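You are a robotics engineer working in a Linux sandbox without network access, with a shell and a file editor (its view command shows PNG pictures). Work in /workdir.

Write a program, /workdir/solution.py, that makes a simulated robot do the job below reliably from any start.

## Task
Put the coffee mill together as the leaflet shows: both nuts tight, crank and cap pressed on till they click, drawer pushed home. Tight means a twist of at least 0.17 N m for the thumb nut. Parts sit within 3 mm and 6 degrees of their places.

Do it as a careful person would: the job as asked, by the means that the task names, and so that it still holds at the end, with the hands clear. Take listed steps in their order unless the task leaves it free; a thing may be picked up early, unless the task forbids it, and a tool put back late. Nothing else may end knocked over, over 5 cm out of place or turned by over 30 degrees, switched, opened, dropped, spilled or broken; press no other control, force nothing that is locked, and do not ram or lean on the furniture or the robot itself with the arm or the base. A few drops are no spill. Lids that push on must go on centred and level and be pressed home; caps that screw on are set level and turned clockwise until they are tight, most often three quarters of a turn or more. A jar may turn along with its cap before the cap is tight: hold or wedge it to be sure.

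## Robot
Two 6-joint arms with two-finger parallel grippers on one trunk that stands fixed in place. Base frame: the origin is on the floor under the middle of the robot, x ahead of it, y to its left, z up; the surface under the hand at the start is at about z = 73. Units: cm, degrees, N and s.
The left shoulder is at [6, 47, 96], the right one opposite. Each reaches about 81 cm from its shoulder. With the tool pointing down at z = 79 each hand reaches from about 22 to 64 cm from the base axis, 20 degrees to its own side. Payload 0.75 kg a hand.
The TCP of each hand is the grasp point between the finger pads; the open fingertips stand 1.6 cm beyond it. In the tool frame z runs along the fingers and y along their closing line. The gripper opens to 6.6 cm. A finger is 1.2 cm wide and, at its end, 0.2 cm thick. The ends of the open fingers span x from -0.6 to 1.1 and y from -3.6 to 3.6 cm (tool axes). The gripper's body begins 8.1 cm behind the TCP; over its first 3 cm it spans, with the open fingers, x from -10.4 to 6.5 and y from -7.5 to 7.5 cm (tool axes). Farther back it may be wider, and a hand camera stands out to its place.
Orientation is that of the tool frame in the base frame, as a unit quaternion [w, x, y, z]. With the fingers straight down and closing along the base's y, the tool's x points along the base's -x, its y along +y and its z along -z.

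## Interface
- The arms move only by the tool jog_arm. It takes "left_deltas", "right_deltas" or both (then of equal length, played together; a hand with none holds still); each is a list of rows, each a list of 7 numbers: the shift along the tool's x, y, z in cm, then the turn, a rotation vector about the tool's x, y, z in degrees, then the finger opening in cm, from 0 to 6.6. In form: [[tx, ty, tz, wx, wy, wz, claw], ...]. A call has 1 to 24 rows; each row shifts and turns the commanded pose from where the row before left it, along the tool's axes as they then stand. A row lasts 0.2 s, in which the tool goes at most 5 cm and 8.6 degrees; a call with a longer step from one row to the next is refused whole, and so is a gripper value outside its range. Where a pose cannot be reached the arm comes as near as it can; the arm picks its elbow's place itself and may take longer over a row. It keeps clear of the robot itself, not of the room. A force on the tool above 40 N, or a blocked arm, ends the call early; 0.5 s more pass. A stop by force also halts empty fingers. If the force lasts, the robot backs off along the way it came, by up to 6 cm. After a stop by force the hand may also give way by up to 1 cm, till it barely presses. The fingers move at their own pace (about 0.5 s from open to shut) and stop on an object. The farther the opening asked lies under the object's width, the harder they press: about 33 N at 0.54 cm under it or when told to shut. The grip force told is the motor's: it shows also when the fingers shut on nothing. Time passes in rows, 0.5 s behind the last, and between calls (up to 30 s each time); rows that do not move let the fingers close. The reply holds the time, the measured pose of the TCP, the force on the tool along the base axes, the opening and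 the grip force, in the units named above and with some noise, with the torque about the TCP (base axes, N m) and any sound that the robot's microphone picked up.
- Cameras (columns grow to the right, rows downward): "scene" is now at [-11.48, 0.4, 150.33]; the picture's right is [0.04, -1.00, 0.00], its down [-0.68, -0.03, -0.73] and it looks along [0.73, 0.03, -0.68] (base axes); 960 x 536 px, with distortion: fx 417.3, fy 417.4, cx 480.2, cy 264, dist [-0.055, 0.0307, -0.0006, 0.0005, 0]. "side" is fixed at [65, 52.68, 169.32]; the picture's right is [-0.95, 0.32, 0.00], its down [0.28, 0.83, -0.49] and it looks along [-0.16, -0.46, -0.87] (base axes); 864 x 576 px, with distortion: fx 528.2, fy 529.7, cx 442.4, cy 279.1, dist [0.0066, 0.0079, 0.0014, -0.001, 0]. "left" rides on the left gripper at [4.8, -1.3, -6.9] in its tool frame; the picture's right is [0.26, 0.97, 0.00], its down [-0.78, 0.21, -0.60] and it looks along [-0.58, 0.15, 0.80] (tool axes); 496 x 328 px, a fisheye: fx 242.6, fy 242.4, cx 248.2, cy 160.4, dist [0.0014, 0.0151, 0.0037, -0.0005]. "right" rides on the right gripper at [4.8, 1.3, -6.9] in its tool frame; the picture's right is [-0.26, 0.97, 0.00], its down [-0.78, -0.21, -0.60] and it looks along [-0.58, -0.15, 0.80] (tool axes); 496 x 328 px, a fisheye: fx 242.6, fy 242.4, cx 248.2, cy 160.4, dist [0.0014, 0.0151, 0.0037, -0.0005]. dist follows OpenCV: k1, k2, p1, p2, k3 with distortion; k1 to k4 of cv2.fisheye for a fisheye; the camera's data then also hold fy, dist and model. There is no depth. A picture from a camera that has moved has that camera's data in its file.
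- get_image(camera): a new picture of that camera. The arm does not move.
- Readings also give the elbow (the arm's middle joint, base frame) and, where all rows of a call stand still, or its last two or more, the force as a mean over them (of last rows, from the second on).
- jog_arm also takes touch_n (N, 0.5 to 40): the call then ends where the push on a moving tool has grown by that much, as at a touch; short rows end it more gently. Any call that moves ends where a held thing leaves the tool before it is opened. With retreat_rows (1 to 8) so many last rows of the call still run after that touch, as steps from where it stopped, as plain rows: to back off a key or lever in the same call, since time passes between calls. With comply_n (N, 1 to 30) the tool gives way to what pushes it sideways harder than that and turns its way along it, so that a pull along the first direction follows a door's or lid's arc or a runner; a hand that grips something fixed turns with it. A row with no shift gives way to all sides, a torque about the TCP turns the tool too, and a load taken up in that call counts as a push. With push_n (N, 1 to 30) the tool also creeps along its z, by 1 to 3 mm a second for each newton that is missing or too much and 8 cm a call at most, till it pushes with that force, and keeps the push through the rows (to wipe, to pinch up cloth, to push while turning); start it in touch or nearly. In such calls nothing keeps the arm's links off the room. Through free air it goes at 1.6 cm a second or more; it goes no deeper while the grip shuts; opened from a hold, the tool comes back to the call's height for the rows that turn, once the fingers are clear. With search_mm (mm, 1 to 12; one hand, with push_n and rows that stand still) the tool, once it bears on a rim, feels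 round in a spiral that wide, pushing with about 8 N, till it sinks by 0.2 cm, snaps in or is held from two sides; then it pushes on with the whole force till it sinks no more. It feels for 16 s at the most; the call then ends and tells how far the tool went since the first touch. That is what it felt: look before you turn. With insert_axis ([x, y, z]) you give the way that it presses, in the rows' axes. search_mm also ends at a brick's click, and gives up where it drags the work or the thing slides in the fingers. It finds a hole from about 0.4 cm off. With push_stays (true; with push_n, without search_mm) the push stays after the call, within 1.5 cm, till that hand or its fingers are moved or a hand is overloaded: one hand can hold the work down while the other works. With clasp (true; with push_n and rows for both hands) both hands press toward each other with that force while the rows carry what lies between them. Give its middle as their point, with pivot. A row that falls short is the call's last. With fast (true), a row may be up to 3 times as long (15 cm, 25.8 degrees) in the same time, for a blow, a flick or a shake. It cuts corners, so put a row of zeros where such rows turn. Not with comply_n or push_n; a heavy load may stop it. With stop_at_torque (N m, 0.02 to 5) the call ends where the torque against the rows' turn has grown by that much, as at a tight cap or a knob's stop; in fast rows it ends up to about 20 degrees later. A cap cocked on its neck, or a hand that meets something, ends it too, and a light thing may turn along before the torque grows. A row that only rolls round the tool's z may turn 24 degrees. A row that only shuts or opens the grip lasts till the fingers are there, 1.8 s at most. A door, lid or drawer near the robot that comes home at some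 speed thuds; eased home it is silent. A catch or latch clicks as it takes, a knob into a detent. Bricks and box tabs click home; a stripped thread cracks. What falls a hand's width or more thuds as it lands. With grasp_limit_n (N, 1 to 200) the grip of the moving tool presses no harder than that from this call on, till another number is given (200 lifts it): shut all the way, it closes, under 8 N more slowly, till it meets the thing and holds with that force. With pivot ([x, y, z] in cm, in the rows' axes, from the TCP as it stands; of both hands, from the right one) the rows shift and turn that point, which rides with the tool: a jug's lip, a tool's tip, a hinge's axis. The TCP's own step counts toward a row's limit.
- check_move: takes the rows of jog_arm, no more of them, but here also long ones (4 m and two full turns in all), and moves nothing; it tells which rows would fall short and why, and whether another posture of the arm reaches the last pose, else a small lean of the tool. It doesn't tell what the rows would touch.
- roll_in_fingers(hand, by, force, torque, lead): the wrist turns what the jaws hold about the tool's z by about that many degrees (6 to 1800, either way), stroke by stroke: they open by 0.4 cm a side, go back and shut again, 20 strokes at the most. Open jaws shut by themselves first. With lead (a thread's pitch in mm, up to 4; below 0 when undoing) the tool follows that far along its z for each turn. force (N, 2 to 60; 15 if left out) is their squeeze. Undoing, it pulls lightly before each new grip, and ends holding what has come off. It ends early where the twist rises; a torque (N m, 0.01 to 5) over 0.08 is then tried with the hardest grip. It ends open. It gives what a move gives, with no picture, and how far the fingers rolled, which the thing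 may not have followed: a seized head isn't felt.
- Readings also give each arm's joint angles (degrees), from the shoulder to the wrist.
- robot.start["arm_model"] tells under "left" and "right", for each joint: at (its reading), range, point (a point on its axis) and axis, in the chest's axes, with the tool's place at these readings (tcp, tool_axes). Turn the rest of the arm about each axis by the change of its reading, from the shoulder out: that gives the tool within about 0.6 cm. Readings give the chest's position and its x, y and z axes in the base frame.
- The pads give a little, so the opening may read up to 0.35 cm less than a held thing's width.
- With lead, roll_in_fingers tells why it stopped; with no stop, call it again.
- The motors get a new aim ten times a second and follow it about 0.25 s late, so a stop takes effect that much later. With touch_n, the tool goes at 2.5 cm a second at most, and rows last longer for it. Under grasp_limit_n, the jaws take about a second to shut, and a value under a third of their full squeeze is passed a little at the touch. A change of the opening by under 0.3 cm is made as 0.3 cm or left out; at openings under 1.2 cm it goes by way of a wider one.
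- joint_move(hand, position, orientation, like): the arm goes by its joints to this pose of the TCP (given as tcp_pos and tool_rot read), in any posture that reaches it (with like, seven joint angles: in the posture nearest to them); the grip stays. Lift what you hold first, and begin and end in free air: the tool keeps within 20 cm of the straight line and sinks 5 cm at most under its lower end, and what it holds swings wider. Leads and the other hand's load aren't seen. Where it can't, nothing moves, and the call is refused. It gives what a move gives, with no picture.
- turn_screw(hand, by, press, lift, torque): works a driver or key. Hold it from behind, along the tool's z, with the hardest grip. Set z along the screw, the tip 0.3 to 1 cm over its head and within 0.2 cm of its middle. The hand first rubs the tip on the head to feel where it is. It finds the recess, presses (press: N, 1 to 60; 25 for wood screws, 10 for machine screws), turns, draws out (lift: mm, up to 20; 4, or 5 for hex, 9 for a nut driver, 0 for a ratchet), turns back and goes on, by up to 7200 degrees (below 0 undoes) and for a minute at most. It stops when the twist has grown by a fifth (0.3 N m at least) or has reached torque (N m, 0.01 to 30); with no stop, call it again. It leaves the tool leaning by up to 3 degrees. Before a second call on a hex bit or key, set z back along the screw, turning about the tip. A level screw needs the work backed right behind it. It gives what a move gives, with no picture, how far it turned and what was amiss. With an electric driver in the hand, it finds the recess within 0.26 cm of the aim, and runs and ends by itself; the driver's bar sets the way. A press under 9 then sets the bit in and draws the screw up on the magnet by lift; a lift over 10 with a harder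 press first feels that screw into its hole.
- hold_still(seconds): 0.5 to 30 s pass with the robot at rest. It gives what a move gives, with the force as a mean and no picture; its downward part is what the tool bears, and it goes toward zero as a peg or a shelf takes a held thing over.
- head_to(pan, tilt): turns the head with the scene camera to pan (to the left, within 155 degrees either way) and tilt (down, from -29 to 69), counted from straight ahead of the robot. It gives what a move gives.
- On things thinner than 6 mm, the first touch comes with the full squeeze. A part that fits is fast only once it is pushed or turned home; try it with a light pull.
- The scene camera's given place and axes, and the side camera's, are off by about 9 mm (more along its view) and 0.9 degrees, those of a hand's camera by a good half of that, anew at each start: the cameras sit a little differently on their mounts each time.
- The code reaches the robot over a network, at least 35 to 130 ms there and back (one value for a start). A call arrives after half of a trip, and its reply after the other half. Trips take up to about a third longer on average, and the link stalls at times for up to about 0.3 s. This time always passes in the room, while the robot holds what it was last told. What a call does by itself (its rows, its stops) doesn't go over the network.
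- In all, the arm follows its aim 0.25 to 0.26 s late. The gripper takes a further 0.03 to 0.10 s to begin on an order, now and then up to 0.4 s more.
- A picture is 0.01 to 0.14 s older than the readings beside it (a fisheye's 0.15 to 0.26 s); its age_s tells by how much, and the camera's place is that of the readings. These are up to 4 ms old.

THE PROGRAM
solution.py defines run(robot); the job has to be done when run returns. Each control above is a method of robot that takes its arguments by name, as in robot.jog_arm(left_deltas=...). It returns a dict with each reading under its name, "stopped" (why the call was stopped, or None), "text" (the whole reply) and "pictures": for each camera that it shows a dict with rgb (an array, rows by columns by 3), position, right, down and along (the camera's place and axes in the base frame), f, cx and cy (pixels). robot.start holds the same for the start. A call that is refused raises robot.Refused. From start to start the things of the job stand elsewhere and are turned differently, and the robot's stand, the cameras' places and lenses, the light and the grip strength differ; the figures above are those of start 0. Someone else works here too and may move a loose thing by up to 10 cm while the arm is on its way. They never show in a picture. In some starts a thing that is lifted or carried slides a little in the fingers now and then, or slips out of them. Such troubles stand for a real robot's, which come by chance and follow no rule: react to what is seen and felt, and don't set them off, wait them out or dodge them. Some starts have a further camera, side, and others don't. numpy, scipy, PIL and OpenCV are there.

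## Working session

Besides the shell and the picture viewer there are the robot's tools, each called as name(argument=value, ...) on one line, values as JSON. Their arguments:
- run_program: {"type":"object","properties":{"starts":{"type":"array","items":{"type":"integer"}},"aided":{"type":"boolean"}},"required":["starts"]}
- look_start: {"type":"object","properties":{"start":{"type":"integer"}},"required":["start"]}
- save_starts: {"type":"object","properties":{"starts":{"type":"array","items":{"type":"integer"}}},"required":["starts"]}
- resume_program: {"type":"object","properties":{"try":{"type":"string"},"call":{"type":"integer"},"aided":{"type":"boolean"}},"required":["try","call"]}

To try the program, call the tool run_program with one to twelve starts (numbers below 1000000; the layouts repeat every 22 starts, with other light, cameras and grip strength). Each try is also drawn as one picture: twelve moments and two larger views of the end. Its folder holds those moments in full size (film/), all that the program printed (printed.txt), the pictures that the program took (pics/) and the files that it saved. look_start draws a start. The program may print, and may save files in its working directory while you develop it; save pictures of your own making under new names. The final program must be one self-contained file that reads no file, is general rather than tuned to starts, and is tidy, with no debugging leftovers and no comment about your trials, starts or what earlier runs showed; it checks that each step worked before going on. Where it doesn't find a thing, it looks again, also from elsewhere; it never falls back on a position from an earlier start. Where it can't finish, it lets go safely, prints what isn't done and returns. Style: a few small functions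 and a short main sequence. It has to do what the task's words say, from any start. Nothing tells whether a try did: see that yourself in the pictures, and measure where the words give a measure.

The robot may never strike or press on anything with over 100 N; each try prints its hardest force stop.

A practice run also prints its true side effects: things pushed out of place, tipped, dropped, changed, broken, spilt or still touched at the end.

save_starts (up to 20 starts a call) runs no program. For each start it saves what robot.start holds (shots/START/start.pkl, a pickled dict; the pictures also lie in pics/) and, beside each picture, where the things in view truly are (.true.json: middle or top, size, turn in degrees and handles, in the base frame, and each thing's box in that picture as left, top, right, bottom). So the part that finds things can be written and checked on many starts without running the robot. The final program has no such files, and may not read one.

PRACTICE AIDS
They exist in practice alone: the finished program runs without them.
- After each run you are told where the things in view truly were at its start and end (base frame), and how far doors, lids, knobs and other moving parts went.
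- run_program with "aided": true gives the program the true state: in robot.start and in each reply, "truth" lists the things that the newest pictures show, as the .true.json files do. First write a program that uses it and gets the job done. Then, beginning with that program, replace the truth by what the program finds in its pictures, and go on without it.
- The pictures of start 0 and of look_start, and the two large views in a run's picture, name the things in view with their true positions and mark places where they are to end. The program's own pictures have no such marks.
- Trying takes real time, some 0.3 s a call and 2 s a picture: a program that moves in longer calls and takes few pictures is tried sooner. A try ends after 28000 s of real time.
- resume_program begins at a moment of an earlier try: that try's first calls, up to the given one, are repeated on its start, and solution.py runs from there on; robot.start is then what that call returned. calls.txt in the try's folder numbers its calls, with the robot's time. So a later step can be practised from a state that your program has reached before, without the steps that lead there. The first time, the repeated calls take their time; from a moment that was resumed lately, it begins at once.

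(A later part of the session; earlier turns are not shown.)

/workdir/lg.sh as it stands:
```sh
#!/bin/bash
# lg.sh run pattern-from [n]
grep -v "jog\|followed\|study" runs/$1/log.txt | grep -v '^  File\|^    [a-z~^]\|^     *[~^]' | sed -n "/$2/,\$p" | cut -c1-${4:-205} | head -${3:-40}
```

```bash
cd /workdir; cat src/y_tools.py src/z_debug.py dev.py ed.py t_mock.py
```

```text
KINDS = {k.name: k for k, _ in STEPS}
def overlay(v,bodies,S=3,at=None,half=None,col=(0,255,255),spacing=4):
    from PIL import Image
    im=cv2.resize(v.picture['rgb'],None,fx=S,fy=S,interpolation=cv2.INTER_CUBIC)
    for k,b in enumerate(bodies):
        p,t=v.outline(b,spacing)
        for u in v.project(carry(b.world(),p)):
            cv2.circle(im,tuple(np.rint(((u+.5)*S-.5)*16).astype(int)),12,col,-1,cv2.LINE_AA,4)
    if at is not None:
        c=np.rint((v.project(np.array(at,float))+.5)*S).astype(int);h=int(half*S)
        im=np.array(Image.fromarray(im).crop((c[0]-h,c[1]-h,c[0]+h,c[1]+h)))
    return im
def true_mill(truth):
    t=[t for t in truth if t['name']=='mill box'][0];return shift([t['centre'][0],t['centre'][1],74.5])@spin(Z,t['yaw']+90)
def true_poses(t,F):
    """candidate poses of a truth entry, the most likely first"""
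    k=KINDS[t['name']];mid=shift(-k.shape.middle);c=shift(t['centre']);yaw=t['yaw']+(180 if k is DRAWER else 0)*0
    if t['tilt'] in (0,180): Ts=[c@spin(Z,yaw+a)@spin(X,t['tilt'])@mid for a in ((0,180) if k is DRAWER else (0,))];return Ts
    if k is CRANK and t['tilt']>60: Ts=[c@spin(Z,yaw)@spin(Y,a)@spin(X,s*t['tilt'])@mid for s in(1,-1) for a in range(-15,16,3)]
    elif t['tilt']>80: Ts=[c@spin(Z,yaw+a)@spin(X,t['tilt'])@mid for a in range(0,360,15)]
    else: Ts=[c@spin(Z,a)@spin(X,t['tilt'])@spin(Z,yaw+b-a)@mid for a in range(0,360,10) for b in ((0,180) if k is DRAWER else (0,))]
    G=[Body(BOARD,F),Body(Shape(SURROUNDS.solids[0]),F)];pts=np.r_[k.shape.corners,k.shape.edges(99*Z+X,.3)[0]]
    def pen(T):
        d=np.array([distances(carry(T,pts),[g]).min() for g in G]);return abs(d.min())+(.3*abs(d.max()) if t['tilt']<80 else 0)
    return sorted(Ts,key=pen)


import os, pickle, time, traceback
from PIL import Image
np.set_printoptions(precision=2, suppress=True, linewidth=200)
LOGF = open('log.txt', 'w')
T0 = time.time()
def log(*a):
    print('%4d %4.0f %4.0f' % (Spy.count, time.time() - T0, time.process_time()), *a, file=LOGF, flush=True)
class Spy:
    count = 0; truth = {}; pic = 0; rows = []; F = None
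    def __init__(s, robot):
        s.robot, s.start, s.Refused = robot, robot.start, robot.Refused
        s.see(robot.start)
    def see(s, d):
        if d.get('truth'):
            Spy.last = d['truth']
            for name in {t['name'] for t in d['truth']}:
                ts = [t for t in d['truth'] if t['name'] == name]
                if name == 'thumb nut' and len(ts) == 1 and len(Spy.truth.get(name, [])) == 2: ts.append(max(Spy.truth[name], key=lambda t: norm(np.subtract(t['centre'], ts[0]['centre']))))
                Spy.truth[name] = ts
            if Spy.F is None and 'mill box' in Spy.truth: Spy.F = true_mill(Spy.truth['mill box'])
    def __getattr__(s, name):
        f = getattr(s.robot, name)
        def call(**k):
            if time.time() - T0 > 4500: raise SystemError('out of time')
            d = f(**k); Spy.count += 1; s.see(d)
            if name == 'jog_arm':
                side = 'left' if 'left_deltas' in k else 'right'; rows = k[side + '_deltas']
                Spy.rows.append((side, rows, {a: b for a, b in k.items() if 'deltas' not in a}, {a: b for a, b in d.items() if a.startswith(side) or a in ('stopped', 'time_s')}))
                odd = [l for l in d['text'].split('\n') if l and not l.startswith(('left', 'right', 'chest', 'head', 'time_s', 'stops so far'))]
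                opts = {a: b for a, b in k.items() if 'deltas' not in a}
                log('   jog', side[0], len(rows), 'claw', round(rows[-1][6], 2), opts or '', 'pos', d[side + '_tcp_pos'], 'F', d[side + '_ft_force'], 'M', d[side + '_torque'], 'gap', d[side + '_finger_gap'], d[side + '_finger_force'], '!!' + str(odd) if odd else '')
            elif name == 'get_image': Spy.pic += 1
            return d
        return call
def traced(f, show=lambda *a, **k: ''):
    def g(*a, **k):
        log('>', f.__name__, show(*a, **k))
        try: return f(*a, **k)
        except Trouble as e: log('TROUBLE in', f.__name__, e); raise
    g.__name__ = f.__name__
    return g
def shot(tag, views, bodies, at, half=90):
    ims = [overlay(v, bodies, S=3, at=at, half=half) for v in views]
    if ims: Image.fromarray(np.concatenate(ims, 1)).save('o_%04d_%s.jpg' % (Spy.count, tag), quality=85)
def pose_text(T): return '%s tilt %.1f@%.0f yaw %.1f' % (place(T), angle_between(axis_z(T), Z), bearing(axis_z(T)), bearing(T[:, 0]))
def true_near(bench, part):
    if Spy.F is None: return ''
    M = true_mill(Spy.truth['mill box']); est = carry(inv(bench.mill.world()), part.centre())
    t = min(Spy.truth.get(part.kind.name, [dict(centre=[0, 0, 0], tilt=0, yaw=0)]), key=lambda t: norm(carry(inv(M), np.array(t['centre'])) - est)); c = carry(inv(M), np.array(t['centre']))
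    return 'true %s tilt %s yaw %s err %s' % (c.round(1), t['tilt'], t['yaw'], est - c)
_track = track
def track(bench, views, *bodies):
    _track(bench, views, *bodies); bench.views = views
    if not bodies and bench.seated() and bench.seated()[-1].kind in (CRANK, CAP) and len(views) == 1:
        p = bench.seated()[-1]; log('  top', difference(p.pose, p.goal), 'sup %.2f' % p.support, true_near(bench, p)); shot('top', views, [bench.mill] + bench.seated(), place(p.world()))
    if not bodies and bench.seated() and bench.seated()[-1].kind is NUT and len(views) == 1:
        nut = bench.seated()[-1]; log('  nut z %.2f sup %.2f' % (nut.pose[2, 3] - nut.goal[2, 3], nut.support), true_near(bench, nut), 'box %.2f' % bench.mill.support, 'mill', difference(bench.mill.pose, np.eye(4))[[0, 1, 5]])
        if Spy.pic % 3 == 0: shot('nut', views, [bench.mill] + bench.seated(), nut.centre())
_measure = measure
def measure(bench, arm, seat, gate=0):
    r = _measure(bench, arm, seat, gate); p = arm.load
    log('  measure', p.kind.name, 'off', difference(arm.hand.anchor @ p.pose, r[0]), 'sup %.2f box %.2f' % (p.support, bench.mill.support), 'lean', *[turn_of(s.pose @ inv(s.seat))[:2] for s in bench.seated()[:1]], 'mill', difference(bench.mill.pose, np.eye(4))[[0, 1, 5]], true_near(bench, p))
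    shot('measure', bench.views, [bench.mill, p] + bench.seated(), place(p.world()))
    return r
_sits = sits
def sits(bench, p, views):
    far = norm(to_go(bench, p)) > p.kind.proud + 2; r = _sits(bench, p, views)
    if not far: log('  sits', p.kind.name, r, Spy.fitted, 'sup %.2f' % p.support, p.points, true_near(bench, p)); shot('sits', views, [bench.mill, p], p.centre())
    return r
_to_go = to_go
def to_go(bench, p):
    r = _to_go(bench, p); Spy.fitted = np.array(r); return r
_overview = overview
def overview(bench):
    v = _overview(bench); log('  overview mill', difference(bench.mill.pose, np.eye(4))[[0, 1, 5]], 'sup %.2f' % bench.mill.support, 'board', place(bench.board.pose), 'true', '' if Spy.F is None else difference(inv(Spy.F) @ true_mill(Spy.truth['mill box']), np.eye(4))[[0, 1, 5]]); return v
_stroke = stroke
def stroke(arm, hands, claw, force):
    r = _stroke(arm, hands, claw, force); log('  stroke', len(hands) - 1, claw, force[2], r, arm.gap); return r
_study = study_load
def study_load(bench, arm):
    v = _study(bench, arm); p = arm.load
    log('  study', p.kind.name, 'sup %.2f' % p.support, 'moved', difference(p.pose, p.anchor), 'gap', arm.gap)
    if Spy.fresh or norm(difference(p.pose, p.anchor)[:3]) > .3: shot('study', [v], [p], p.centre(), 110)
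    Spy.fresh = False; return v
Spy.fresh = True
_identify = identify
def identify(bench, p, views):
    r = _identify(bench, p, views); log('  identify', p.kind.name, r, 'sup %.2f' % p.support, pose_text(p.pose), true_near(bench, p)); shot('locate', views, [p], p.centre(), 70); Spy.fresh = True; return r
_place = place_parts
def place_parts(bench, clues, parts):
    _place(bench, clues, parts)
    for p in parts: log('  found', p.kind.name, carry(inv(bench.board.pose), p.centre()), true_near(bench, p))
_ease = Arm.ease
def ease(self, goal, *a, **k):
    tip = a[0] if a else np.eye(4); c = Spy.count; e = place(goal) - place(self.hand.anchor @ tip); ok = _ease(self, goal, *a, **k); log('  eased', ok, Spy.count - c, e, 'left', difference(goal, self.hand.anchor @ tip)); return ok
Arm.ease = ease
_follow = Arm.follow
def follow(self, path, *a, **k):
    r = _follow(self, path, *a, **k); log('   followed', self.side, 'q', self.q.round(0), 'miss', path[-1] - self.q, place(self.pose_at(path[-1])) - self.position()); return r
Arm.follow = follow
pick = traced(pick, lambda b, arm, part, g, hand: '%s %s tilt %.0f az %.0f %s depth %.2f' % (arm.side, part.kind.name, angle_between(axis_z(hand), -Z), bearing(axis_z(hand)), '^' if hand[2, 0] > 0 else 'v', part.kind.depths[g]))
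_gap = drawer_gap
def drawer_gap(bench, p):
    try: r = _gap(bench, p)
    finally: shot('gap', bench.views, [bench.mill, p], carry(p.world(), np.array([0, -9, 2.])))
    log('  gap %.2f sup %.2f' % (r, p.support), p.points, len(bench.views), true_near(bench, p)); return r
_press = Arm.press
def press(self, *a):
    c = Spy.count; _press(self, *a); log('  pressed', self.clicked, Spy.count - c, self.side, 'tilt %.0f az %.0f' % (angle_between(axis_z(self.hand.anchor), -Z), bearing(axis_z(self.hand.anchor))), Spy.rows[-2][3][self.side + '_ft_force'])
Arm.press = press
set_down, insert, let_go, hold_down, survey, recover, fetch, locate, get_ready, assemble, lift = map(traced, (set_down, insert, let_go, hold_down, survey, recover, fetch, locate, get_ready, assemble, lift)); shove = traced(shove, lambda b, s: s); FINISH = {k: traced(f) for k, f in FINISH.items()}; pass_gate = traced(pass_gate, lambda b, a, s, g: g)

def checkpoint(b, step):
    pack = dict(head=b.head and b.head.pose, mill=b.mill.pose, board=b.board.pose, parts=[(p.pose, p.seat) for p in b.parts], random=b.random, arms=[{k: getattr(a, k) for k in ('bias', 'tool', 'doubt', 'claw', 'sent', 'given_mount', 'mount', 'told', 'gap', 'force')} for a in b.arms])
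    pickle.dump(dict(bench=pack, step=step, count=Spy.count, F=Spy.F, truth=Spy.truth, key=Spy.key), open('ck_%s.pkl' % step, 'wb'))
    log('CHECKPOINT', step, 'call', Spy.count)
def restore(robot, path):
    D = pickle.load(open(path, 'rb')); s = D['bench']; Spy.count, Spy.F = D['count'], D['F']; Spy.truth = {**D['truth'], **Spy.truth}; Spy.key = D['key']
    robot.start = dict(robot.start, pictures={k: dict(position=np.zeros(3), right=X, down=Y, along=Z) for k in ('left', 'right')})
    if 'left_tcp_pos' not in robot.start: robot.start = dict(robot.hold_still(seconds=0.5), pictures=robot.start['pictures'])
    b = Bench(robot); b.mill.pose = s['mill']; b.board.pose = s['board']; b.random = s['random']; b.head = Body(None, s['head'])
    for a, d in zip(b.arms, s['arms']): a.__dict__.update(d); a.read(robot.start)
    for p, (p.pose, p.seat) in zip(b.parts, s['parts']):
        if p.seat is not None: p.parent = b.mill
    return b, D['step']

def run(robot):
    robot = Spy(robot); step = -1
    try:
        if RESUME and robot.start.get('time_s', 1) > 0: bench, first = restore(robot, RESUME)
        else:
            bench, first, Spy.key = Bench(robot), 0, 0
            persist(bench, get_ready)
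            for arm in bench.arms: log('bias', arm.bias, difference(arm.tool, TOOL))
            persist(bench, survey)
        for step, p in list(enumerate(bench.parts))[first:LAST]:
            checkpoint(bench, step)
            if step not in SKIP: persist(bench, assemble, p)
        checkpoint(bench, LAST); persist(bench, put_back); print('done')
    except Exception:
        log(traceback.format_exc()); print('step', step, traceback.format_exc()[-100:])
    pickle.dump((Spy.rows, {k: v for k, v in robot.start.items() if k != 'pictures'}), open('rows.pkl', 'wb'))
import os;os.environ["OMP_NUM_THREADS"]=os.environ["OPENBLAS_NUM_THREADS"]="1"
import sys,pickle,time,glob,json
from PIL import Image
from mont import mont
for _f in sorted(glob.glob('/workdir/src/[a-g]_*.py')): exec(compile(open(_f).read(),_f,'exec'),globals())
np.set_printoptions(precision=2,suppress=True,linewidth=170)
exec(open('/workdir/src/y_tools.py').read(),globals())
class Fake:
    def __init__(s,n): s.start=pickle.load(open(f'/workdir/shots/{n}/start.pkl','rb'))
def truth_of(n):
    seen={}
    for f in sorted(glob.glob(f'/workdir/shots/{n}/pics/*.true.json')):
        for t in json.load(open(f))['things']: seen[(t['name'],tuple(t['centre']))]=t
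    return list(seen.values())
def load(n):
    D=pickle.load(open(f'/workdir/data/{n}.pkl','rb'));b=Bench(Fake(n));b.board.pose=D['bench']['board'];V=[]
    for a,d in zip(b.arms,D['bench']['arms']): a.__dict__.update(d)
    for r in D['views']:
        p=dict(r['picture']);p['rgb']=cv2.imdecode(np.frombuffer(p['rgb'],np.uint8),1)
        if r['side']:
            arm=b.arms[r['side']=='right'];o=b.other(arm);arm.gap,o.gap=r['told'][1],r['told'][3];arm.note(r['told'][0]);o.note(r['told'][2])
            v=View(p,Body(None,arm.mount,parent=arm.hand),b.things()+arm.fingers+o.fingers+[Body(PALM,o.hand.pose)])
        else:
            v=View(p,Body(None,r['camera'],(0.9,0.9)),b.things());register(v,v.camera,b.things(),20);v.camera.loosen(None)
        v.r=r;v.tag=r['tag'];V.append(v)
    b.D=b.board.pose@inv(D['F']);b.F=D['F'];b.truth=D['truth']
    return b,V
import re
def pictures_of(run):
    calls=[l.split() for l in open(f'/workdir/runs/{run}/calls.txt')];nos=[int(c[0]) for c in calls if c[-1]=='get_image']
    fs=sorted([f for f in glob.glob(f'/workdir/runs/{run}/pics/*.png') if not os.path.basename(f).startswith('000')],key=lambda f:int(os.path.basename(f).split('_')[0]))
    return dict(zip(nos[len(nos)-len(fs):],fs))
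def read_picture(f):
    p=json.load(open(f[:-3]+'json'));p['rgb']=np.array(Image.open(f).convert('RGB'));return p
def bench_at(run,k):
    D=pickle.load(open(f'/workdir/runs/{run}/ck_{k}.pkl','rb'));s=D['bench'];b=Bench(Fake(0));b.mill.pose=s['mill'];b.board.pose=s['board']
    for a,d in zip(b.arms,s['arms']): a.__dict__.update(d);a.note(a.told)
    for p,(p.pose,p.seat) in zip(b.parts,s['parts']):
        if p.seat is not None:p.parent=b.mill
    b.truth=D['truth'];return b
def views_at(b,files,gaps):
    ps=[(b.arms['right' in os.path.basename(f)],read_picture(f)) for f in files]
    for (a,p),g in zip(ps,gaps): a.gap=g;a.note(camera_pose(p)@inv(a.given_mount))
    return [View(p,Body(None,a.mount,parent=a.hand),b.things()+a.fingers+b.other(a).fingers+[Body(PALM,b.other(a).hand.pose)]) for a,p in ps]
def numbers(s): return np.array(s.split(),float)
def sub(f,a,b,n=1):
    f='/workdir/src/'+f;s=open(f).read();assert s.count(a)>=1,(f,a);open(f,'w').write(s.replace(a,b) if n==0 else s.replace(a,b,n))
def cut(f,a,z,b):
    "replaces from a up to (not including) z"
    f='/workdir/src/'+f;s=open(f).read();i=s.index(a);j=s.index(z,i+1) if z else len(s);open(f,'w').write(s[:i]+b+s[j:])
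"""kinematic dry run: no pictures, no contact"""
import dev
from dev import *
class Mock(Fake):
    Refused=KeyError
    def __init__(s,n):
        super().__init__(n);s.state=dict(s.start);s.calls=0
    def attach(s,b): s.b=b;s.sent={a.side:a.sent for a in b.arms}
    def jog_arm(s,**k):
        side='left' if 'left_deltas' in k else 'right';arm=s.b.arms[side=='right'];T=s.sent[side];s.calls+=1
        for r in k[side+'_deltas']:
            assert norm(r[:3])<=5 and norm(r[3:6])<=8.6 and 0<=r[6]<=6.6
            T=T@shift(r[:3])@turn(r[3:6])
        q=inverse(arm.shoulder,T);sag,play=lag(q);q=np.clip(arm.q,q-sag-play,q-sag+play);P=forward(arm.shoulder,q)
        s.sent[side]=P if 'push_n' in k else T
        s.state.update({side+'_tcp_pos':place(P).tolist(),side+'_tool_rot':np.roll(Rotation.from_matrix(P[:3,:3]).as_quat(),1).tolist(),side+'_finger_gap':r[6] or s.width,'stopped':None,'text':'snap' if s.pressing else '',side+'_torque':[0,0,s.calls*.02]})
        return dict(s.state)
def fake_fit(sightings,*a):
    for v,b in sightings:b.support=.8
    return .8
def fake_best(sightings,body,poses,r):
    body.pose=poses[0 if body.kind is DRAWER and len(poses)>10 else -1 if len(poses)==2 and r[0]==6 and body.slack[0]==.4 else 0]
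    return fake_fit(sightings)
dev.fit,dev.best_fit=fake_fit,fake_best;dev.recentre=lambda v,b,r:b.pose;dev.locate=lambda b,p:loc(b,p);dev.overview=lambda b:[b.park(a) for a in b.arms]
def loc(b,p):
    dev.overview(b)
    if R.picked is p and norm(to_go(b,p))>3:
        r=min(p.kind.rests,key=lambda r:abs(r[2,2]-p.pose[2,2])+abs(r[2,1]-p.pose[2,1]));T=spin(Z,bearing(p.pose[:,0]))@r
        p.pose=resting(p.kind,T,np.r_[p.centre()[:2],place(b.board.pose)[2]+TABLE])
Bench.snap=lambda s,a:None
_pick=dev.pick
def pk(b,a,p,g,h): R.width=p.kind.widths[g];R.picked=p;print(' pick',a.side[0],end='');_pick(b,a,p,g,h)
dev.pick=pk
_press=Arm.press
def pr(s,*a): R.pressing=1;_press(s,*a);R.pressing=0
Arm.press=pr
_tr=dev.track
def tr(b,v,*a):
    _tr(b,v,*a)
    for p in b.seated():
        if p.kind is NUT and not a:p.pose=p.goal
dev.track=tr
_sh=dev.shove
def sh(b,s):print(' shove',s,end='');_sh(b,s)
dev.shove=sh
_tt=dev.turn_until_tight
def tt(b,a,n,g):print(' turn',a.side[0],len(g)-1,'tilt %.0f'%angle_between(axis_z(g[0]),-Z),'elbow',a.joints_for(b.mill.world()@n.goal@g)[[0,-1],2].round(),'pitch',a.joints_for(b.mill.world()@n.goal@g)[[0,-1],4].round(),end='');R.width=2.4;_tt(b,a,n,g)
dev.turn_until_tight=tt
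for n in map(int,sys.argv[1:]):
    R=Mock(n);R.pressing=0;R.picked=None;R.width=0;b=Bench(R);R.attach(b);b.board.pose=pickle.load(open(f'data/{n}.pkl','rb'))['bench']['board'];G=pickle.load(open(f'data/gt{n}.pkl','rb'))
    for p in b.parts:
        g=[g for g in G if g['name']==p.kind.name and g['idx'][0]==0][0];G=[h for h in G if h is not g];p.pose=g['pose']
    for p in b.parts:
        t=time.time();print(n,p.kind.name,end='');persist(b,assemble,p);print(' calls',R.calls,'%.0fs'%(time.time()-t))
    persist(b,put_back);print(' box',place(b.mill.pose))
```

```bash
cd /workdir; for s in 22 25 33 34 35 36 37 38 39 40 42 43; do echo "== $s"; grep "TROUBLE in" runs/038_start$s/log.txt | awk '{k=$0; sub(/^ *[0-9]+ +[0-9]+ +[0-9]+ TROUBLE in [a-z_]+ /,"",k); if ($1!=p) print $1, $6, k; p=$1}'; tail -1 runs/038_start$s/log.txt | cut -c1-100; done
```

```text
== 22
1255 press_home the box is not where it was
1412 2326  121   overview mill [-0.01 -0.26  0.56] sup 0.61 board [55.5   0.89 74.43] true [ 0.1 -0.
== 25
398 hold_down there is no room to hold the box
415 hold_down no free way for the left arm
433 hold_down no free way for the left arm
450 hold_down no free way for the left arm
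468 hold_down no free way for the left arm
484 hold_down no free way for the left arm
502 hold_down no free way for the left arm

== 33
1021 insert the mill crank sits badly in the fingers
1188 fetch the mill crank would not come to lie right
1256 insert the mill crank sits badly in the fingers
1340 insert the mill crank sits badly in the fingers
1414 insert the mill crank sits badly in the fingers
1832 2574  177   overview mill [ 0.54 -0.05  2.8 ] sup 0.61 board [55.74 -5.02 74.55] true [0.5 0.  
== 34
1173 fetch the mill crank would not come to lie right
1478 2431  135   overview mill [ 0.23 -0.26  0.84] sup 0.55 board [56.09  0.32 74.87] true [ 0.3 -0.
== 35
1228 fetch no way to take the spindle cap
1343 insert the box is not where it was
1500 shove there is no room to push the box aside
1504 shove there is no room to push the box aside
1508 shove there is no room to push the box aside
1512 shove there is no room to push the box aside
1516 shove there is no room to push the box aside
1520 shove there is no room to push the box aside
1524 shove there is no room to push the box aside

== 36
1354 press_home the box is not where it was
1508 2552  139   overview mill [-0.44 -0.66 -6.81] sup 0.63 board [55.63  1.4  74.74] true [-0.4 -0.
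== 37
464 screw_down the fingers lost hold of the thumb nut
1232 insert the mill crank sits badly in the fingers
1274 insert the mill crank sits badly in the fingers
1352 insert the mill crank sits badly in the fingers
1435 insert the mill crank sits badly in the fingers
1520 insert the mill crank sits badly in the fingers
1821 2798  175   overview mill [0.24 0.1  0.51] sup 0.58 board [55.78 -4.27 74.65] true [0.2 0.1 1. 
== 38
1256 fetch the mill crank would not come to lie right
1552 2581  145   overview mill [-0.82 -0.77 -8.03] sup 0.67 board [55.83  0.13 74.58] true [-0.8 -0.
== 39
1275 insert the left arm was stopped in row 8 (left hand): the held thing left the tool
1508 2525  144   overview mill [ 0.33 -0.17  0.05] sup 0.64 board [55.8   0.27 74.77] true [ 0.3 -0.
== 40
1162 pick the mill crank slipped out of the fingers
1396 press_home the box is not where it was
1558 2543  141   overview mill [ 0.05 -0.36 -2.46] sup 0.63 board [55.62  0.8  74.34] true [ 0.  -0.
== 42
38 get_ready the left camera did not make out the mill
80 get_ready the left camera did not make out the mill
116 get_ready the left camera did not make out the mill
159 get_ready the left camera did not make out the mill
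197 get_ready the left camera did not make out the mill
654 hold_down no free way for the left arm
670 hold_down there is no room to hold the box
688 hold_down no free way for the left arm
704 hold_down no free way for the left arm
721 hold_down no free way for the left arm
737 hold_down no free way for the left arm
753 hold_down no free way for the left arm

== 43
423 hold_down no free way for the left arm
439 hold_down there is no room to hold the box
456 hold_down no free way for the left arm
473 hold_down no free way for the left arm
488 hold_down there is no room to hold the box
504 hold_down no free way for the left arm
520 hold_down no free way for the left arm
```

```bash
cd /workdir; for s in 22 33 34 36; do echo "== $s"; grep "  stroke\|> screw_down\|  nut z" runs/038_start$s/log.txt | awk '{ if ($4=="stroke") printf "%s%s:%.2f ", ($6==0?"":"o"),$5, $8; else if ($4=="nut") printf "[z%s] ", $6; else printf "\n--\n"}'; echo; done
```

```text
== 22

--
[z0.70] o5:0.05 o5:0.05 o5:0.06 5:0.06 5:0.06 [z0.66] 5:0.03 5:0.06 5:0.12 5:0.06 5:0.05 [z0.61] 5:0.07 5:0.07 5:0.06 5:0.04 5:0.07 [z0.56] 5:0.06 5:0.07 5:0.04 5:0.04 5:0.07 [z0.50] 5:0.04 5:0.06 5:0.05 5:0.05 5:0.07 [z0.45] 5:0.06 5:0.00 5:0.04 5:0.04 5:0.04 [z0.39] 5:0.07 5:0.07 5:0.07 5:0.06 5:0.06 [z0.33] 5:0.07 5:0.05 5:0.05 5:0.04 5:0.08 [z0.28] 5:0.06 5:0.04 5:0.05 5:0.05 5:0.05 [z0.22] 5:0.06 5:0.03 5:0.05 5:0.06 5:0.06 [z0.16] 5:0.07 5:0.04 5:0.02 5:0.08 5:0.04 [z0.10] 5:0.07 5:0.11 5:0.34 2:0.32 2:0.36 
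--
[z0.71] o3:0.12 o3:0.11 o3:0.09 3:0.13 3:0.16 [z0.68] 3:0.11 3:0.10 3:0.11 3:0.11 3:0.11 [z0.63] 3:0.12 3:0.06 3:0.13 3:0.12 3:0.14 [z0.60] 3:0.09 3:0.12 3:0.09 3:0.08 3:0.10 [z0.57] 3:0.11 3:0.04 3:0.11 3:0.14 3:0.15 [z0.54] 3:0.12 3:0.11 3:0.08 3:0.09 3:0.04 [z0.49] 3:0.16 3:0.10 3:0.15 3:0.10 3:0.12 [z0.46] 3:0.14 3:0.10 3:0.15 3:0.12 3:0.17 [z0.42] 3:0.11 3:0.11 3:0.09 3:0.12 3:0.13 [z0.40] 3:0.07 3:0.08 3:0.10 3:0.11 3:0.15 [z0.37] 3:0.09 3:0.11 3:0.12 3:0.08 3:0.16 [z0.32] 3:0.14 3:0.14 3:0.13 3:0.14 3:0.16 [z0.30] 3:0.10 3:0.12 3:0.11 3:0.12 3:0.15 [z0.26] 3:0.12 3:0.16 3:0.16 3:0.13 3:0.12 [z0.24] 3:0.13 3:0.16 3:0.14 3:0.14 3:0.11 [z0.20] 3:0.11 3:0.13 3:0.14 3:0.12 3:0.18 [z0.16] 3:0.08 3:0.12 3:0.11 3:0.12 3:0.13 [z0.14] 3:0.11 3:0.13 3:0.09 3:0.16 3:0.11 [z0.10] 3:0.09 3:0.21 3:0.12 3:0.12 3:0.18 [z0.08] 3:0.34 2:0.43 2:0.33 
== 33

--
[z0.67] o5:0.04 o5:0.03 o5:0.04 5:0.07 5:0.09 [z0.65] 5:0.06 5:0.06 5:0.08 5:0.06 5:0.00 [z0.60] 5:0.05 5:0.07 5:0.07 5:0.07 5:0.07 [z0.55] 5:0.08 5:0.08 5:0.06 5:0.06 5:0.06 [z0.48] 5:0.10 5:0.10 5:0.05 5:0.05 5:0.05 [z0.42] 5:0.06 5:0.06 5:0.06 5:0.02 5:0.08 [z0.37] 5:0.08 5:0.04 5:0.01 5:0.09 5:0.06 [z0.32] 5:0.06 5:0.09 5:0.06 5:0.05 5:0.05 [z0.26] 5:0.05 5:0.04 5:0.04 5:0.09 5:0.07 [z0.20] 5:0.08 5:0.08 5:0.07 5:0.08 5:0.08 [z0.15] 5:0.07 5:0.11 5:0.06 5:0.07 5:0.07 [z0.08] 5:0.09 5:0.36 2:0.43 2:0.44 
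--
[z0.64] o5:0.22 o5:0.23 o5:0.17 5:0.19 5:0.20 [z0.63] 5:0.23 5:0.23 5:0.22 5:0.23 5:0.29 [z0.57] 5:0.23 5:0.18 5:0.25 5:0.26 5:0.26 [z0.52] 5:0.27 5:0.26 5:0.22 5:0.24 5:0.22 [z0.47] 5:0.23 5:0.32 5:0.28 5:0.26 5:0.26 [z0.40] 5:0.26 5:0.28 5:0.28 5:0.28 5:0.30 [z0.36] 5:0.32 5:0.28 5:0.31 5:0.27 5:0.30 [z0.29] 5:0.31 5:0.25 5:0.25 5:0.24 5:0.28 [z0.25] 5:0.32 5:0.32 5:0.26 5:0.30 5:0.30 [z0.20] 5:0.28 5:0.31 5:0.33 2:0.25 5:0.33 [z0.14] 2:0.24 5:0.31 5:0.26 5:0.26 5:0.28 [z0.09] 5:0.31 5:0.26 5:0.35 2:0.32 5:0.46 [z0.05] 2:0.52 2:0.46 
== 34

--
[z0.67] o5:0.02 o5:0.01 o5:0.07 5:0.07 5:0.06 [z0.67] 5:0.04 5:0.04 5:0.07 5:0.05 5:0.02 [z0.60] 5:0.05 5:0.06 5:0.10 5:0.08 5:0.03 [z0.54] 5:0.04 5:0.11 5:0.09 5:0.07 5:0.11 [z0.48] 5:0.03 5:-0.01 5:0.08 5:0.02 5:0.03 [z0.43] 5:0.06 5:0.08 5:0.03 5:0.06 5:0.05 [z0.37] 5:0.07 5:0.07 5:0.07 5:0.05 5:0.01 [z0.32] 5:0.02 5:0.07 5:0.05 5:0.09 5:0.06 [z0.26] 5:0.05 5:0.02 5:0.05 5:0.09 5:0.06 [z0.21] 5:0.05 5:0.07 5:0.05 5:0.05 5:0.08 [z0.15] 5:0.08 5:0.06 5:0.06 5:0.03 5:0.03 [z0.09] 5:0.07 5:0.28 2:0.37 2:0.39 
--
[z0.73] o3:0.12 o3:0.12 o3:0.12 3:0.14 3:0.13 [z0.70] 3:0.15 3:0.13 3:0.13 3:0.13 3:0.14 [z0.67] 3:0.15 3:0.20 3:0.11 3:0.16 3:0.15 [z0.64] 3:0.16 3:0.17 3:0.17 3:0.15 3:0.16 [z0.60] 3:0.16 3:0.14 3:0.14 3:0.17 3:0.07 [z0.57] 3:0.14 3:0.14 3:0.14 3:0.13 3:0.10 [z0.53] 3:0.16 3:0.15 3:0.14 3:0.17 3:0.14 [z0.50] 3:0.13 3:0.15 3:0.10 3:0.17 3:0.16 [z0.48] 3:0.13 3:0.10 3:0.16 3:0.13 3:0.14 [z0.43] 3:0.11 3:0.14 3:0.14 3:0.14 3:0.16 [z0.41] 3:0.11 3:0.09 3:0.17 3:0.12 3:0.17 [z0.36] 3:0.12 3:0.12 3:0.11 3:0.16 3:0.12 [z0.34] 3:0.16 3:0.13 3:0.15 3:0.15 3:0.22 [z0.30] 3:0.18 3:0.15 3:0.12 3:0.17 3:0.16 [z0.27] 3:0.16 3:0.19 3:0.13 3:0.13 3:0.13 [z0.24] 3:0.17 3:0.14 3:0.15 3:0.12 3:0.18 [z0.20] 3:0.17 3:0.16 3:0.13 3:0.09 3:0.15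 [z0.17] 3:0.12 3:0.19 3:0.14 3:0.16 3:0.15 [z0.14] 3:0.23 2:0.14 3:0.19 3:0.17 3:0.38 [z0.08] 2:0.31 2:0.36 2:0.34 
== 36

--
[z0.70] o5:0.02 o5:0.02 o5:0.00 5:0.03 5:0.05 [z0.67] 5:0.07 5:0.01 5:0.08 5:0.01 5:0.05 [z0.62] 5:0.04 5:0.04 5:0.02 5:0.05 5:0.05 [z0.56] 5:0.07 5:0.00 5:0.03 5:0.02 5:0.05 [z0.50] 5:0.00 5:0.03 5:0.02 5:0.03 5:0.03 [z0.44] 5:0.04 5:0.03 5:0.03 5:0.05 5:0.04 [z0.39] 5:0.04 5:0.04 5:0.04 5:0.00 5:0.04 [z0.32] 5:0.07 5:0.08 5:0.09 5:0.02 5:0.05 [z0.27] 5:0.06 5:0.02 5:0.01 5:0.03 5:0.05 [z0.21] 5:0.03 5:0.05 5:0.06 5:0.06 5:0.02 [z0.15] 5:0.02 5:0.02 5:0.07 5:0.04 5:0.05 [z0.10] 5:0.05 5:0.17 2:0.13 5:0.31 2:0.30 [z0.05] 2:0.35 
--
[z0.65] o3:0.22 o3:0.15 o3:0.12 3:0.14 3:0.05 [z0.64] 3:0.24 3:0.25 3:0.20 3:0.20 3:0.18 [z0.61] 3:0.25 3:0.26 3:0.29 3:0.23 3:0.13 [z0.59] 3:0.23 3:0.13 3:0.18 3:0.17 3:0.24 [z0.56] 3:0.35 3:0.29 3:0.16 3:0.29 3:0.15 [z0.53] 3:0.24 3:0.27 3:0.20 3:0.22 3:0.20 [z0.49] 3:0.13 3:0.13 3:0.10 3:0.17 3:0.17 [z0.45] 3:0.21 3:0.06 3:0.11 3:0.13 3:0.12 [z0.43] 3:0.18 3:0.17 3:0.10 3:0.18 3:0.15 [z0.38] 3:0.13 3:0.16 3:0.16 3:0.21 3:0.20 [z0.35] 3:0.20 3:0.17 3:0.09 3:0.18 3:0.05 [z0.33] 3:0.18 3:0.08 3:0.22 3:0.20 3:0.20 [z0.31] 3:0.26 3:0.22 3:0.17 3:0.24 3:0.11 [z0.25] 3:0.17 3:0.17 3:0.18 3:0.18 3:0.12 [z0.25] 3:0.31 2:0.19 3:0.22 3:0.30 2:0.12 [z0.21] 3:0.16 3:0.12 3:0.11 3:0.23 3:0.07 [z0.16] 3:0.17 3:0.17 3:0.18 3:0.16 3:0.10 [z0.13] 3:0.20 3:0.20 3:0.11 3:0.20 3:0.10 [z0.09] 3:0.12 3:0.19 3:0.28 2:0.12 3:0.18 [z0.05] 3:0.20 3:0.30 2:0.26 2:0.49 2:0.65 [z0.04] 2:0.47 
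```

```bash
cd /workdir; ls runs/038_start33 | grep -v "^o_" ; cat runs/038_start33/printed.txt; for s in 35 37 38 39 40; do echo "== $s"; grep "  stroke\|> screw_down\|  nut z" runs/038_start$s/log.txt | awk '{ if ($4=="stroke") printf "%s%s:%.2f ", ($6==0?"":"o"),$5, $8; else if ($4=="nut") printf "[z%s] ", $6; else printf "\n--\n"}' | awk '{ if (NF>20) { for(i=1;i<=5;i++) printf "%s ", $i; printf "... "; for(i=NF-20;i<=NF;i++) printf "%s ", $i; print ""} else print}'; echo; done
```

```text
calls.txt
ck_0.pkl
ck_1.pkl
ck_10.pkl
ck_2.pkl
ck_3.pkl
ck_4.pkl
ck_5.pkl
ck_6.pkl
ck_7.pkl
ck_8.pkl
ck_9.pkl
film
film.png
log.txt
pics
printed.txt
rows.pkl
solution.py
Setback: the mill crank sits badly in the fingers.
Setback: the mill crank would not come to lie right.
Setback: the mill crank sits badly in the fingers.
Setback: the mill crank sits badly in the fingers.
Setback: the mill crank sits badly in the fingers.
done
== 35

--
[z0.66] o5:0.03 o5:0.00 o5:0.03 5:0.06 ... 5:0.06 [z0.08] 5:0.08 5:0.09 5:0.22 2:0.21 2:0.19 [z-0.01] 2:0.16 2:0.15 2:0.15 2:0.14 2:0.16 [z-0.01] 2:0.16 2:0.16 2:0.14 2:0.15 2:0.15 [z-0.02] 2:0.14 
--
[z0.73] o5:0.15 o5:0.10 o5:0.10 5:0.18 ... 5:0.14 [z0.24] 5:0.14 5:0.11 5:0.10 5:0.15 5:0.11 [z0.19] 5:0.12 5:0.12 5:0.11 5:0.22 2:0.15 [z0.14] 5:0.19 5:0.11 5:0.19 5:0.42 2:0.35 [z0.05] 2:0.41 

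== 37

--
[z0.67] o5:0.06 
--
[z0.67] o5:0.02 o5:0.01 o5:-0.01 5:0.11 ... 5:0.11 5:0.10 5:0.08 [z0.19] 5:0.08 5:0.10 5:0.08 5:0.10 5:0.06 [z0.14] 5:0.06 5:0.08 5:0.10 5:0.08 5:0.08 [z0.05] 5:0.09 5:0.10 5:0.39 2:0.38 2:0.37 
--
[z0.74] o4:0.08 o4:0.08 o4:0.07 4:0.08 ... 4:0.09 4:0.11 4:0.13 4:0.09 4:0.10 [z0.21] 4:0.09 4:0.08 4:0.09 4:0.11 4:0.08 [z0.15] 4:0.17 4:0.26 2:0.29 2:0.20 2:0.16 [z0.13] 4:0.31 2:0.31 2:0.34 

== 38

--
[z0.68] o5:0.03 o5:0.08 o5:0.04 5:0.10 ... 5:0.09 5:0.08 5:0.07 5:0.09 5:0.08 [z0.15] 5:0.08 5:0.08 5:0.03 5:0.05 5:0.08 [z0.10] 5:0.11 5:0.25 2:0.26 2:0.21 2:0.20 [z0.00] 2:0.13 5:0.27 2:0.26 
--
[z0.74] o3:0.11 o3:0.14 o3:0.13 3:0.12 ... 3:0.10 3:0.12 3:-0.07 3:0.09 [z0.21] 3:0.07 3:0.10 3:0.13 3:0.12 3:0.09 [z0.18] 3:0.11 3:0.10 3:0.08 3:0.10 3:0.11 [z0.14] 3:0.23 3:0.36 2:0.34 2:0.41 

== 39

--
[z0.69] o5:0.05 o5:-0.01 o5:0.06 5:0.11 ... 5:0.10 5:0.09 5:0.12 5:0.06 [z0.21] 5:0.09 5:0.11 5:0.06 5:0.10 5:0.07 [z0.14] 5:0.09 5:0.11 5:0.09 5:0.09 5:0.08 [z0.09] 5:0.08 5:0.34 2:0.38 2:0.43 
--
[z0.66] o4:0.11 o4:0.13 o4:0.11 4:0.15 ... 4:0.20 [z0.16] 4:0.13 4:0.19 4:0.19 4:0.14 4:0.22 [z0.11] 4:0.18 4:0.15 4:0.22 4:0.18 4:0.24 [z0.06] 2:0.23 2:0.24 2:0.23 2:0.36 2:0.40 [z0.04] 2:0.46 

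== 40

--
[z0.67] o5:0.06 o5:0.05 o5:0.00 5:0.08 ... [z0.16] 5:0.05 5:0.13 5:0.00 5:0.06 5:0.03 [z0.11] 5:0.03 5:0.16 5:0.25 2:0.22 2:0.29 [z0.04] 2:0.18 2:0.26 2:0.22 2:0.17 2:0.22 [z0.04] 2:0.21 2:0.26 
--
[z0.67] o3:0.12 o3:0.16 o3:0.19 3:0.16 ... 3:0.11 [z0.13] 3:0.18 3:0.18 3:0.15 3:0.23 3:0.15 [z0.09] 3:0.27 2:0.40 2:0.34 2:0.37 2:0.42 [z0.07] 2:0.37 2:0.36 2:0.34 2:0.31 2:0.37 [z0.07] 2:0.39 
```

```bash
cd /workdir; ./lg.sh 038_start33 "CHECKPOINT 7 " 150 200 | grep -v "eased\|overview\|> lift\|> let_go"
```

```text
 951 1943  107 CHECKPOINT 7 call 951
 951 1943  107 > assemble 
 951 1943  107 > locate 
 961 1954  109   identify mill crank True sup 0.57 [58.43 27.75 75.61] tilt 86.9@-165 yaw -75.0 true [ 2.7 28.6  1.1] tilt 85 yaw -74.0 err [0.1  0.07 0.01]
 961 1954  109 > fetch 
 961 1956  110 > pick left mill crank tilt 45 az 15 v depth 0.45
 975 1964  110 > set_down 
 988 1973  111 > locate 
1000 1983  113   identify mill crank True sup 0.58 [28.32 10.94 72.77] tilt 0.3@-46 yaw -59.5 true [-25.5  14.    0.1] tilt 0 yaw -59.0 err [ 0.07 -0.06 -0.3 ]
1001 1986  113 > pick right mill crank tilt 30 az 106 ^ depth 0.45
1021 1996  114 > insert 
1021 1996  114 TROUBLE in insert the mill crank sits badly in the fingers
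1021 1996  114 TROUBLE in assemble the mill crank sits badly in the fingers
1021 1996  114 > recover 
1024 1998  114 > set_down 
1038 2007  114 > assemble 
1038 2007  114 > locate 
1047 2016  116   identify mill crank True sup 0.65 [28.18 11.55 72.75] tilt 0.8@-99 yaw -59.8 true [-25.7  14.6   0.1] tilt 0 yaw -59.0 err [ 0.09 -0.13 -0.34]
1047 2016  116 > fetch 
1047 2017  116 > pick left mill crank tilt 1 az 81 v depth 0.90
1059 2026  117 > set_down 
1070 2032  117 > locate 
1081 2043  118   identify mill crank True sup 0.65 [28.27 10.92 72.74] tilt 0.6@-89 yaw -60.7 true [-25.6  14.    0.1] tilt 0 yaw -60.0 err [ 0.03 -0.16 -0.35]
1081 2044  119 > pick left mill crank tilt 1 az 91 v depth 0.90
1096 2053  119 > set_down 
1106 2058  119 > locate 
1117 2069  121   identify mill crank True sup 0.64 [28.3  10.93 72.74] tilt 0.6@-76 yaw -60.1 true [-25.6  14.    0.1] tilt 0 yaw -60.0 err [ 0.12 -0.14 -0.34]
1117 2069  121 > pick left mill crank tilt 1 az 104 v depth 0.90
1131 2079  122 > set_down 
1142 2089  122 > locate 
1153 2099  123   identify mill crank True sup 0.66 [28.47 10.87 72.72] tilt 1.0@-114 yaw -60.1 true [-25.4  13.8   0.1] tilt 0 yaw -60.0 err [ 0.07 -0.15 -0.37]
1153 2100  124 > pick left mill crank tilt 1 az 66 v depth 0.90
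1166 2108  124 > set_down 
1177 2113  124 > locate 
1188 2124  126   identify mill crank True sup 0.64 [28.23 10.88 72.75] tilt 0.7@-78 yaw -60.1 true [-25.7  14.    0.1] tilt 0 yaw -60.0 err [ 0.15 -0.2  -0.34]
1188 2124  126 TROUBLE in fetch the mill crank would not come to lie right
1188 2124  126 TROUBLE in assemble the mill crank would not come to lie right
1188 2124  126 > recover 
1191 2126  126 > assemble 
1191 2126  126 > locate 
1200 2134  127   identify mill crank True sup 0.66 [28.13 10.9  72.78] tilt 0.8@-35 yaw -60.3 true [-25.7  14.    0.1] tilt 0 yaw -60.0 err [ 0.   -0.21 -0.32]
1200 2134  127 > fetch 
1200 2134  128 > pick left mill crank tilt 1 az 145 ^ depth 0.90
1213 2141  128 > set_down 
1224 2147  128 > locate 
1235 2159  130   identify mill crank True sup 0.65 [28.37 11.03 72.78] tilt 0.7@-105 yaw -60.3 true [-25.6  14.    0.1] tilt 0 yaw -60.0 err [ 0.18 -0.06 -0.3 ]
1236 2161  131 > pick right mill crank tilt 31 az 104 ^ depth 0.45
1256 2170  131 > insert 
1256 2170  131 TROUBLE in insert the mill crank sits badly in the fingers
1256 2170  131 TROUBLE in assemble the mill crank sits badly in the fingers
1256 2170  131 > recover 
1259 2171  131 > set_down 
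1273 2177  131 > assemble 
1273 2177  131 > locate 
1282 2185  133   identify mill crank True sup 0.63 [28.15 11.38 72.79] tilt 0.9@-104 yaw -59.8 true [-25.7  14.5   0.1] tilt 0 yaw -59.0 err [ 0.04 -0.19 -0.3 ]
1282 2185  133 > fetch 
1282 2186  133 > pick left mill crank tilt 1 az 76 v depth 0.90
1296 2194  134 > set_down 
1307 2200  134 > locate 
1318 2210  136   identify mill crank True sup 0.64 [28.1  10.94 72.8 ] tilt 0.8@-16 yaw -60.5 true [-25.7  14.    0.1] tilt 0 yaw -60.0 err [-0.01 -0.16 -0.29]
1319 2213  137 > pick right mill crank tilt 30 az 106 ^ depth 0.45
1340 2223  137 > insert 
1340 2223  137 TROUBLE in insert the mill crank sits badly in the fingers
1340 2223  137 TROUBLE in assemble the mill crank sits badly in the fingers
1340 2223  137 > recover 
1343 2225  137 > set_down 
1353 2231  137 > assemble 
1353 2231  137 > locate 
1362 2240  139   identify mill crank True sup 0.64 [27.98 11.6  72.73] tilt 0.1@-1 yaw -62.1 true [-26.   14.6   0.1] tilt 0 yaw -62.0 err [ 0.07 -0.1  -0.32]
1362 2240  139 > fetch 
1362 2242  140 > pick left mill crank tilt 0 az 179 ^ depth 0.90
1375 2249  140 > set_down 
1385 2254  140 > locate 
1396 2265  142   identify mill crank True sup 0.66 [28.26 10.96 72.8 ] tilt 0.8@-77 yaw -59.8 true [-25.5  14.    0.1] tilt 0 yaw -59.0 err [-0.04 -0.11 -0.3 ]
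1397 2268  143 > pick right mill crank tilt 31 az 105 ^ depth 0.45
1414 2276  143 > insert 
1414 2276  143 TROUBLE in insert the mill crank sits badly in the fingers
1414 2276  143 TROUBLE in assemble the mill crank sits badly in the fingers
1414 2276  143 > recover 
1417 2278  143 > set_down 
1431 2287  144 > assemble 
1431 2287  144 > locate 
1440 2296  145   identify mill crank True sup 0.64 [28.3  11.39 72.8 ] tilt 1.4@-94 yaw -60.1 true [-25.6  14.4   0.1] tilt 0 yaw -60.0 err [ 0.07 -0.11 -0.33]
1440 2296  145 > fetch 
```

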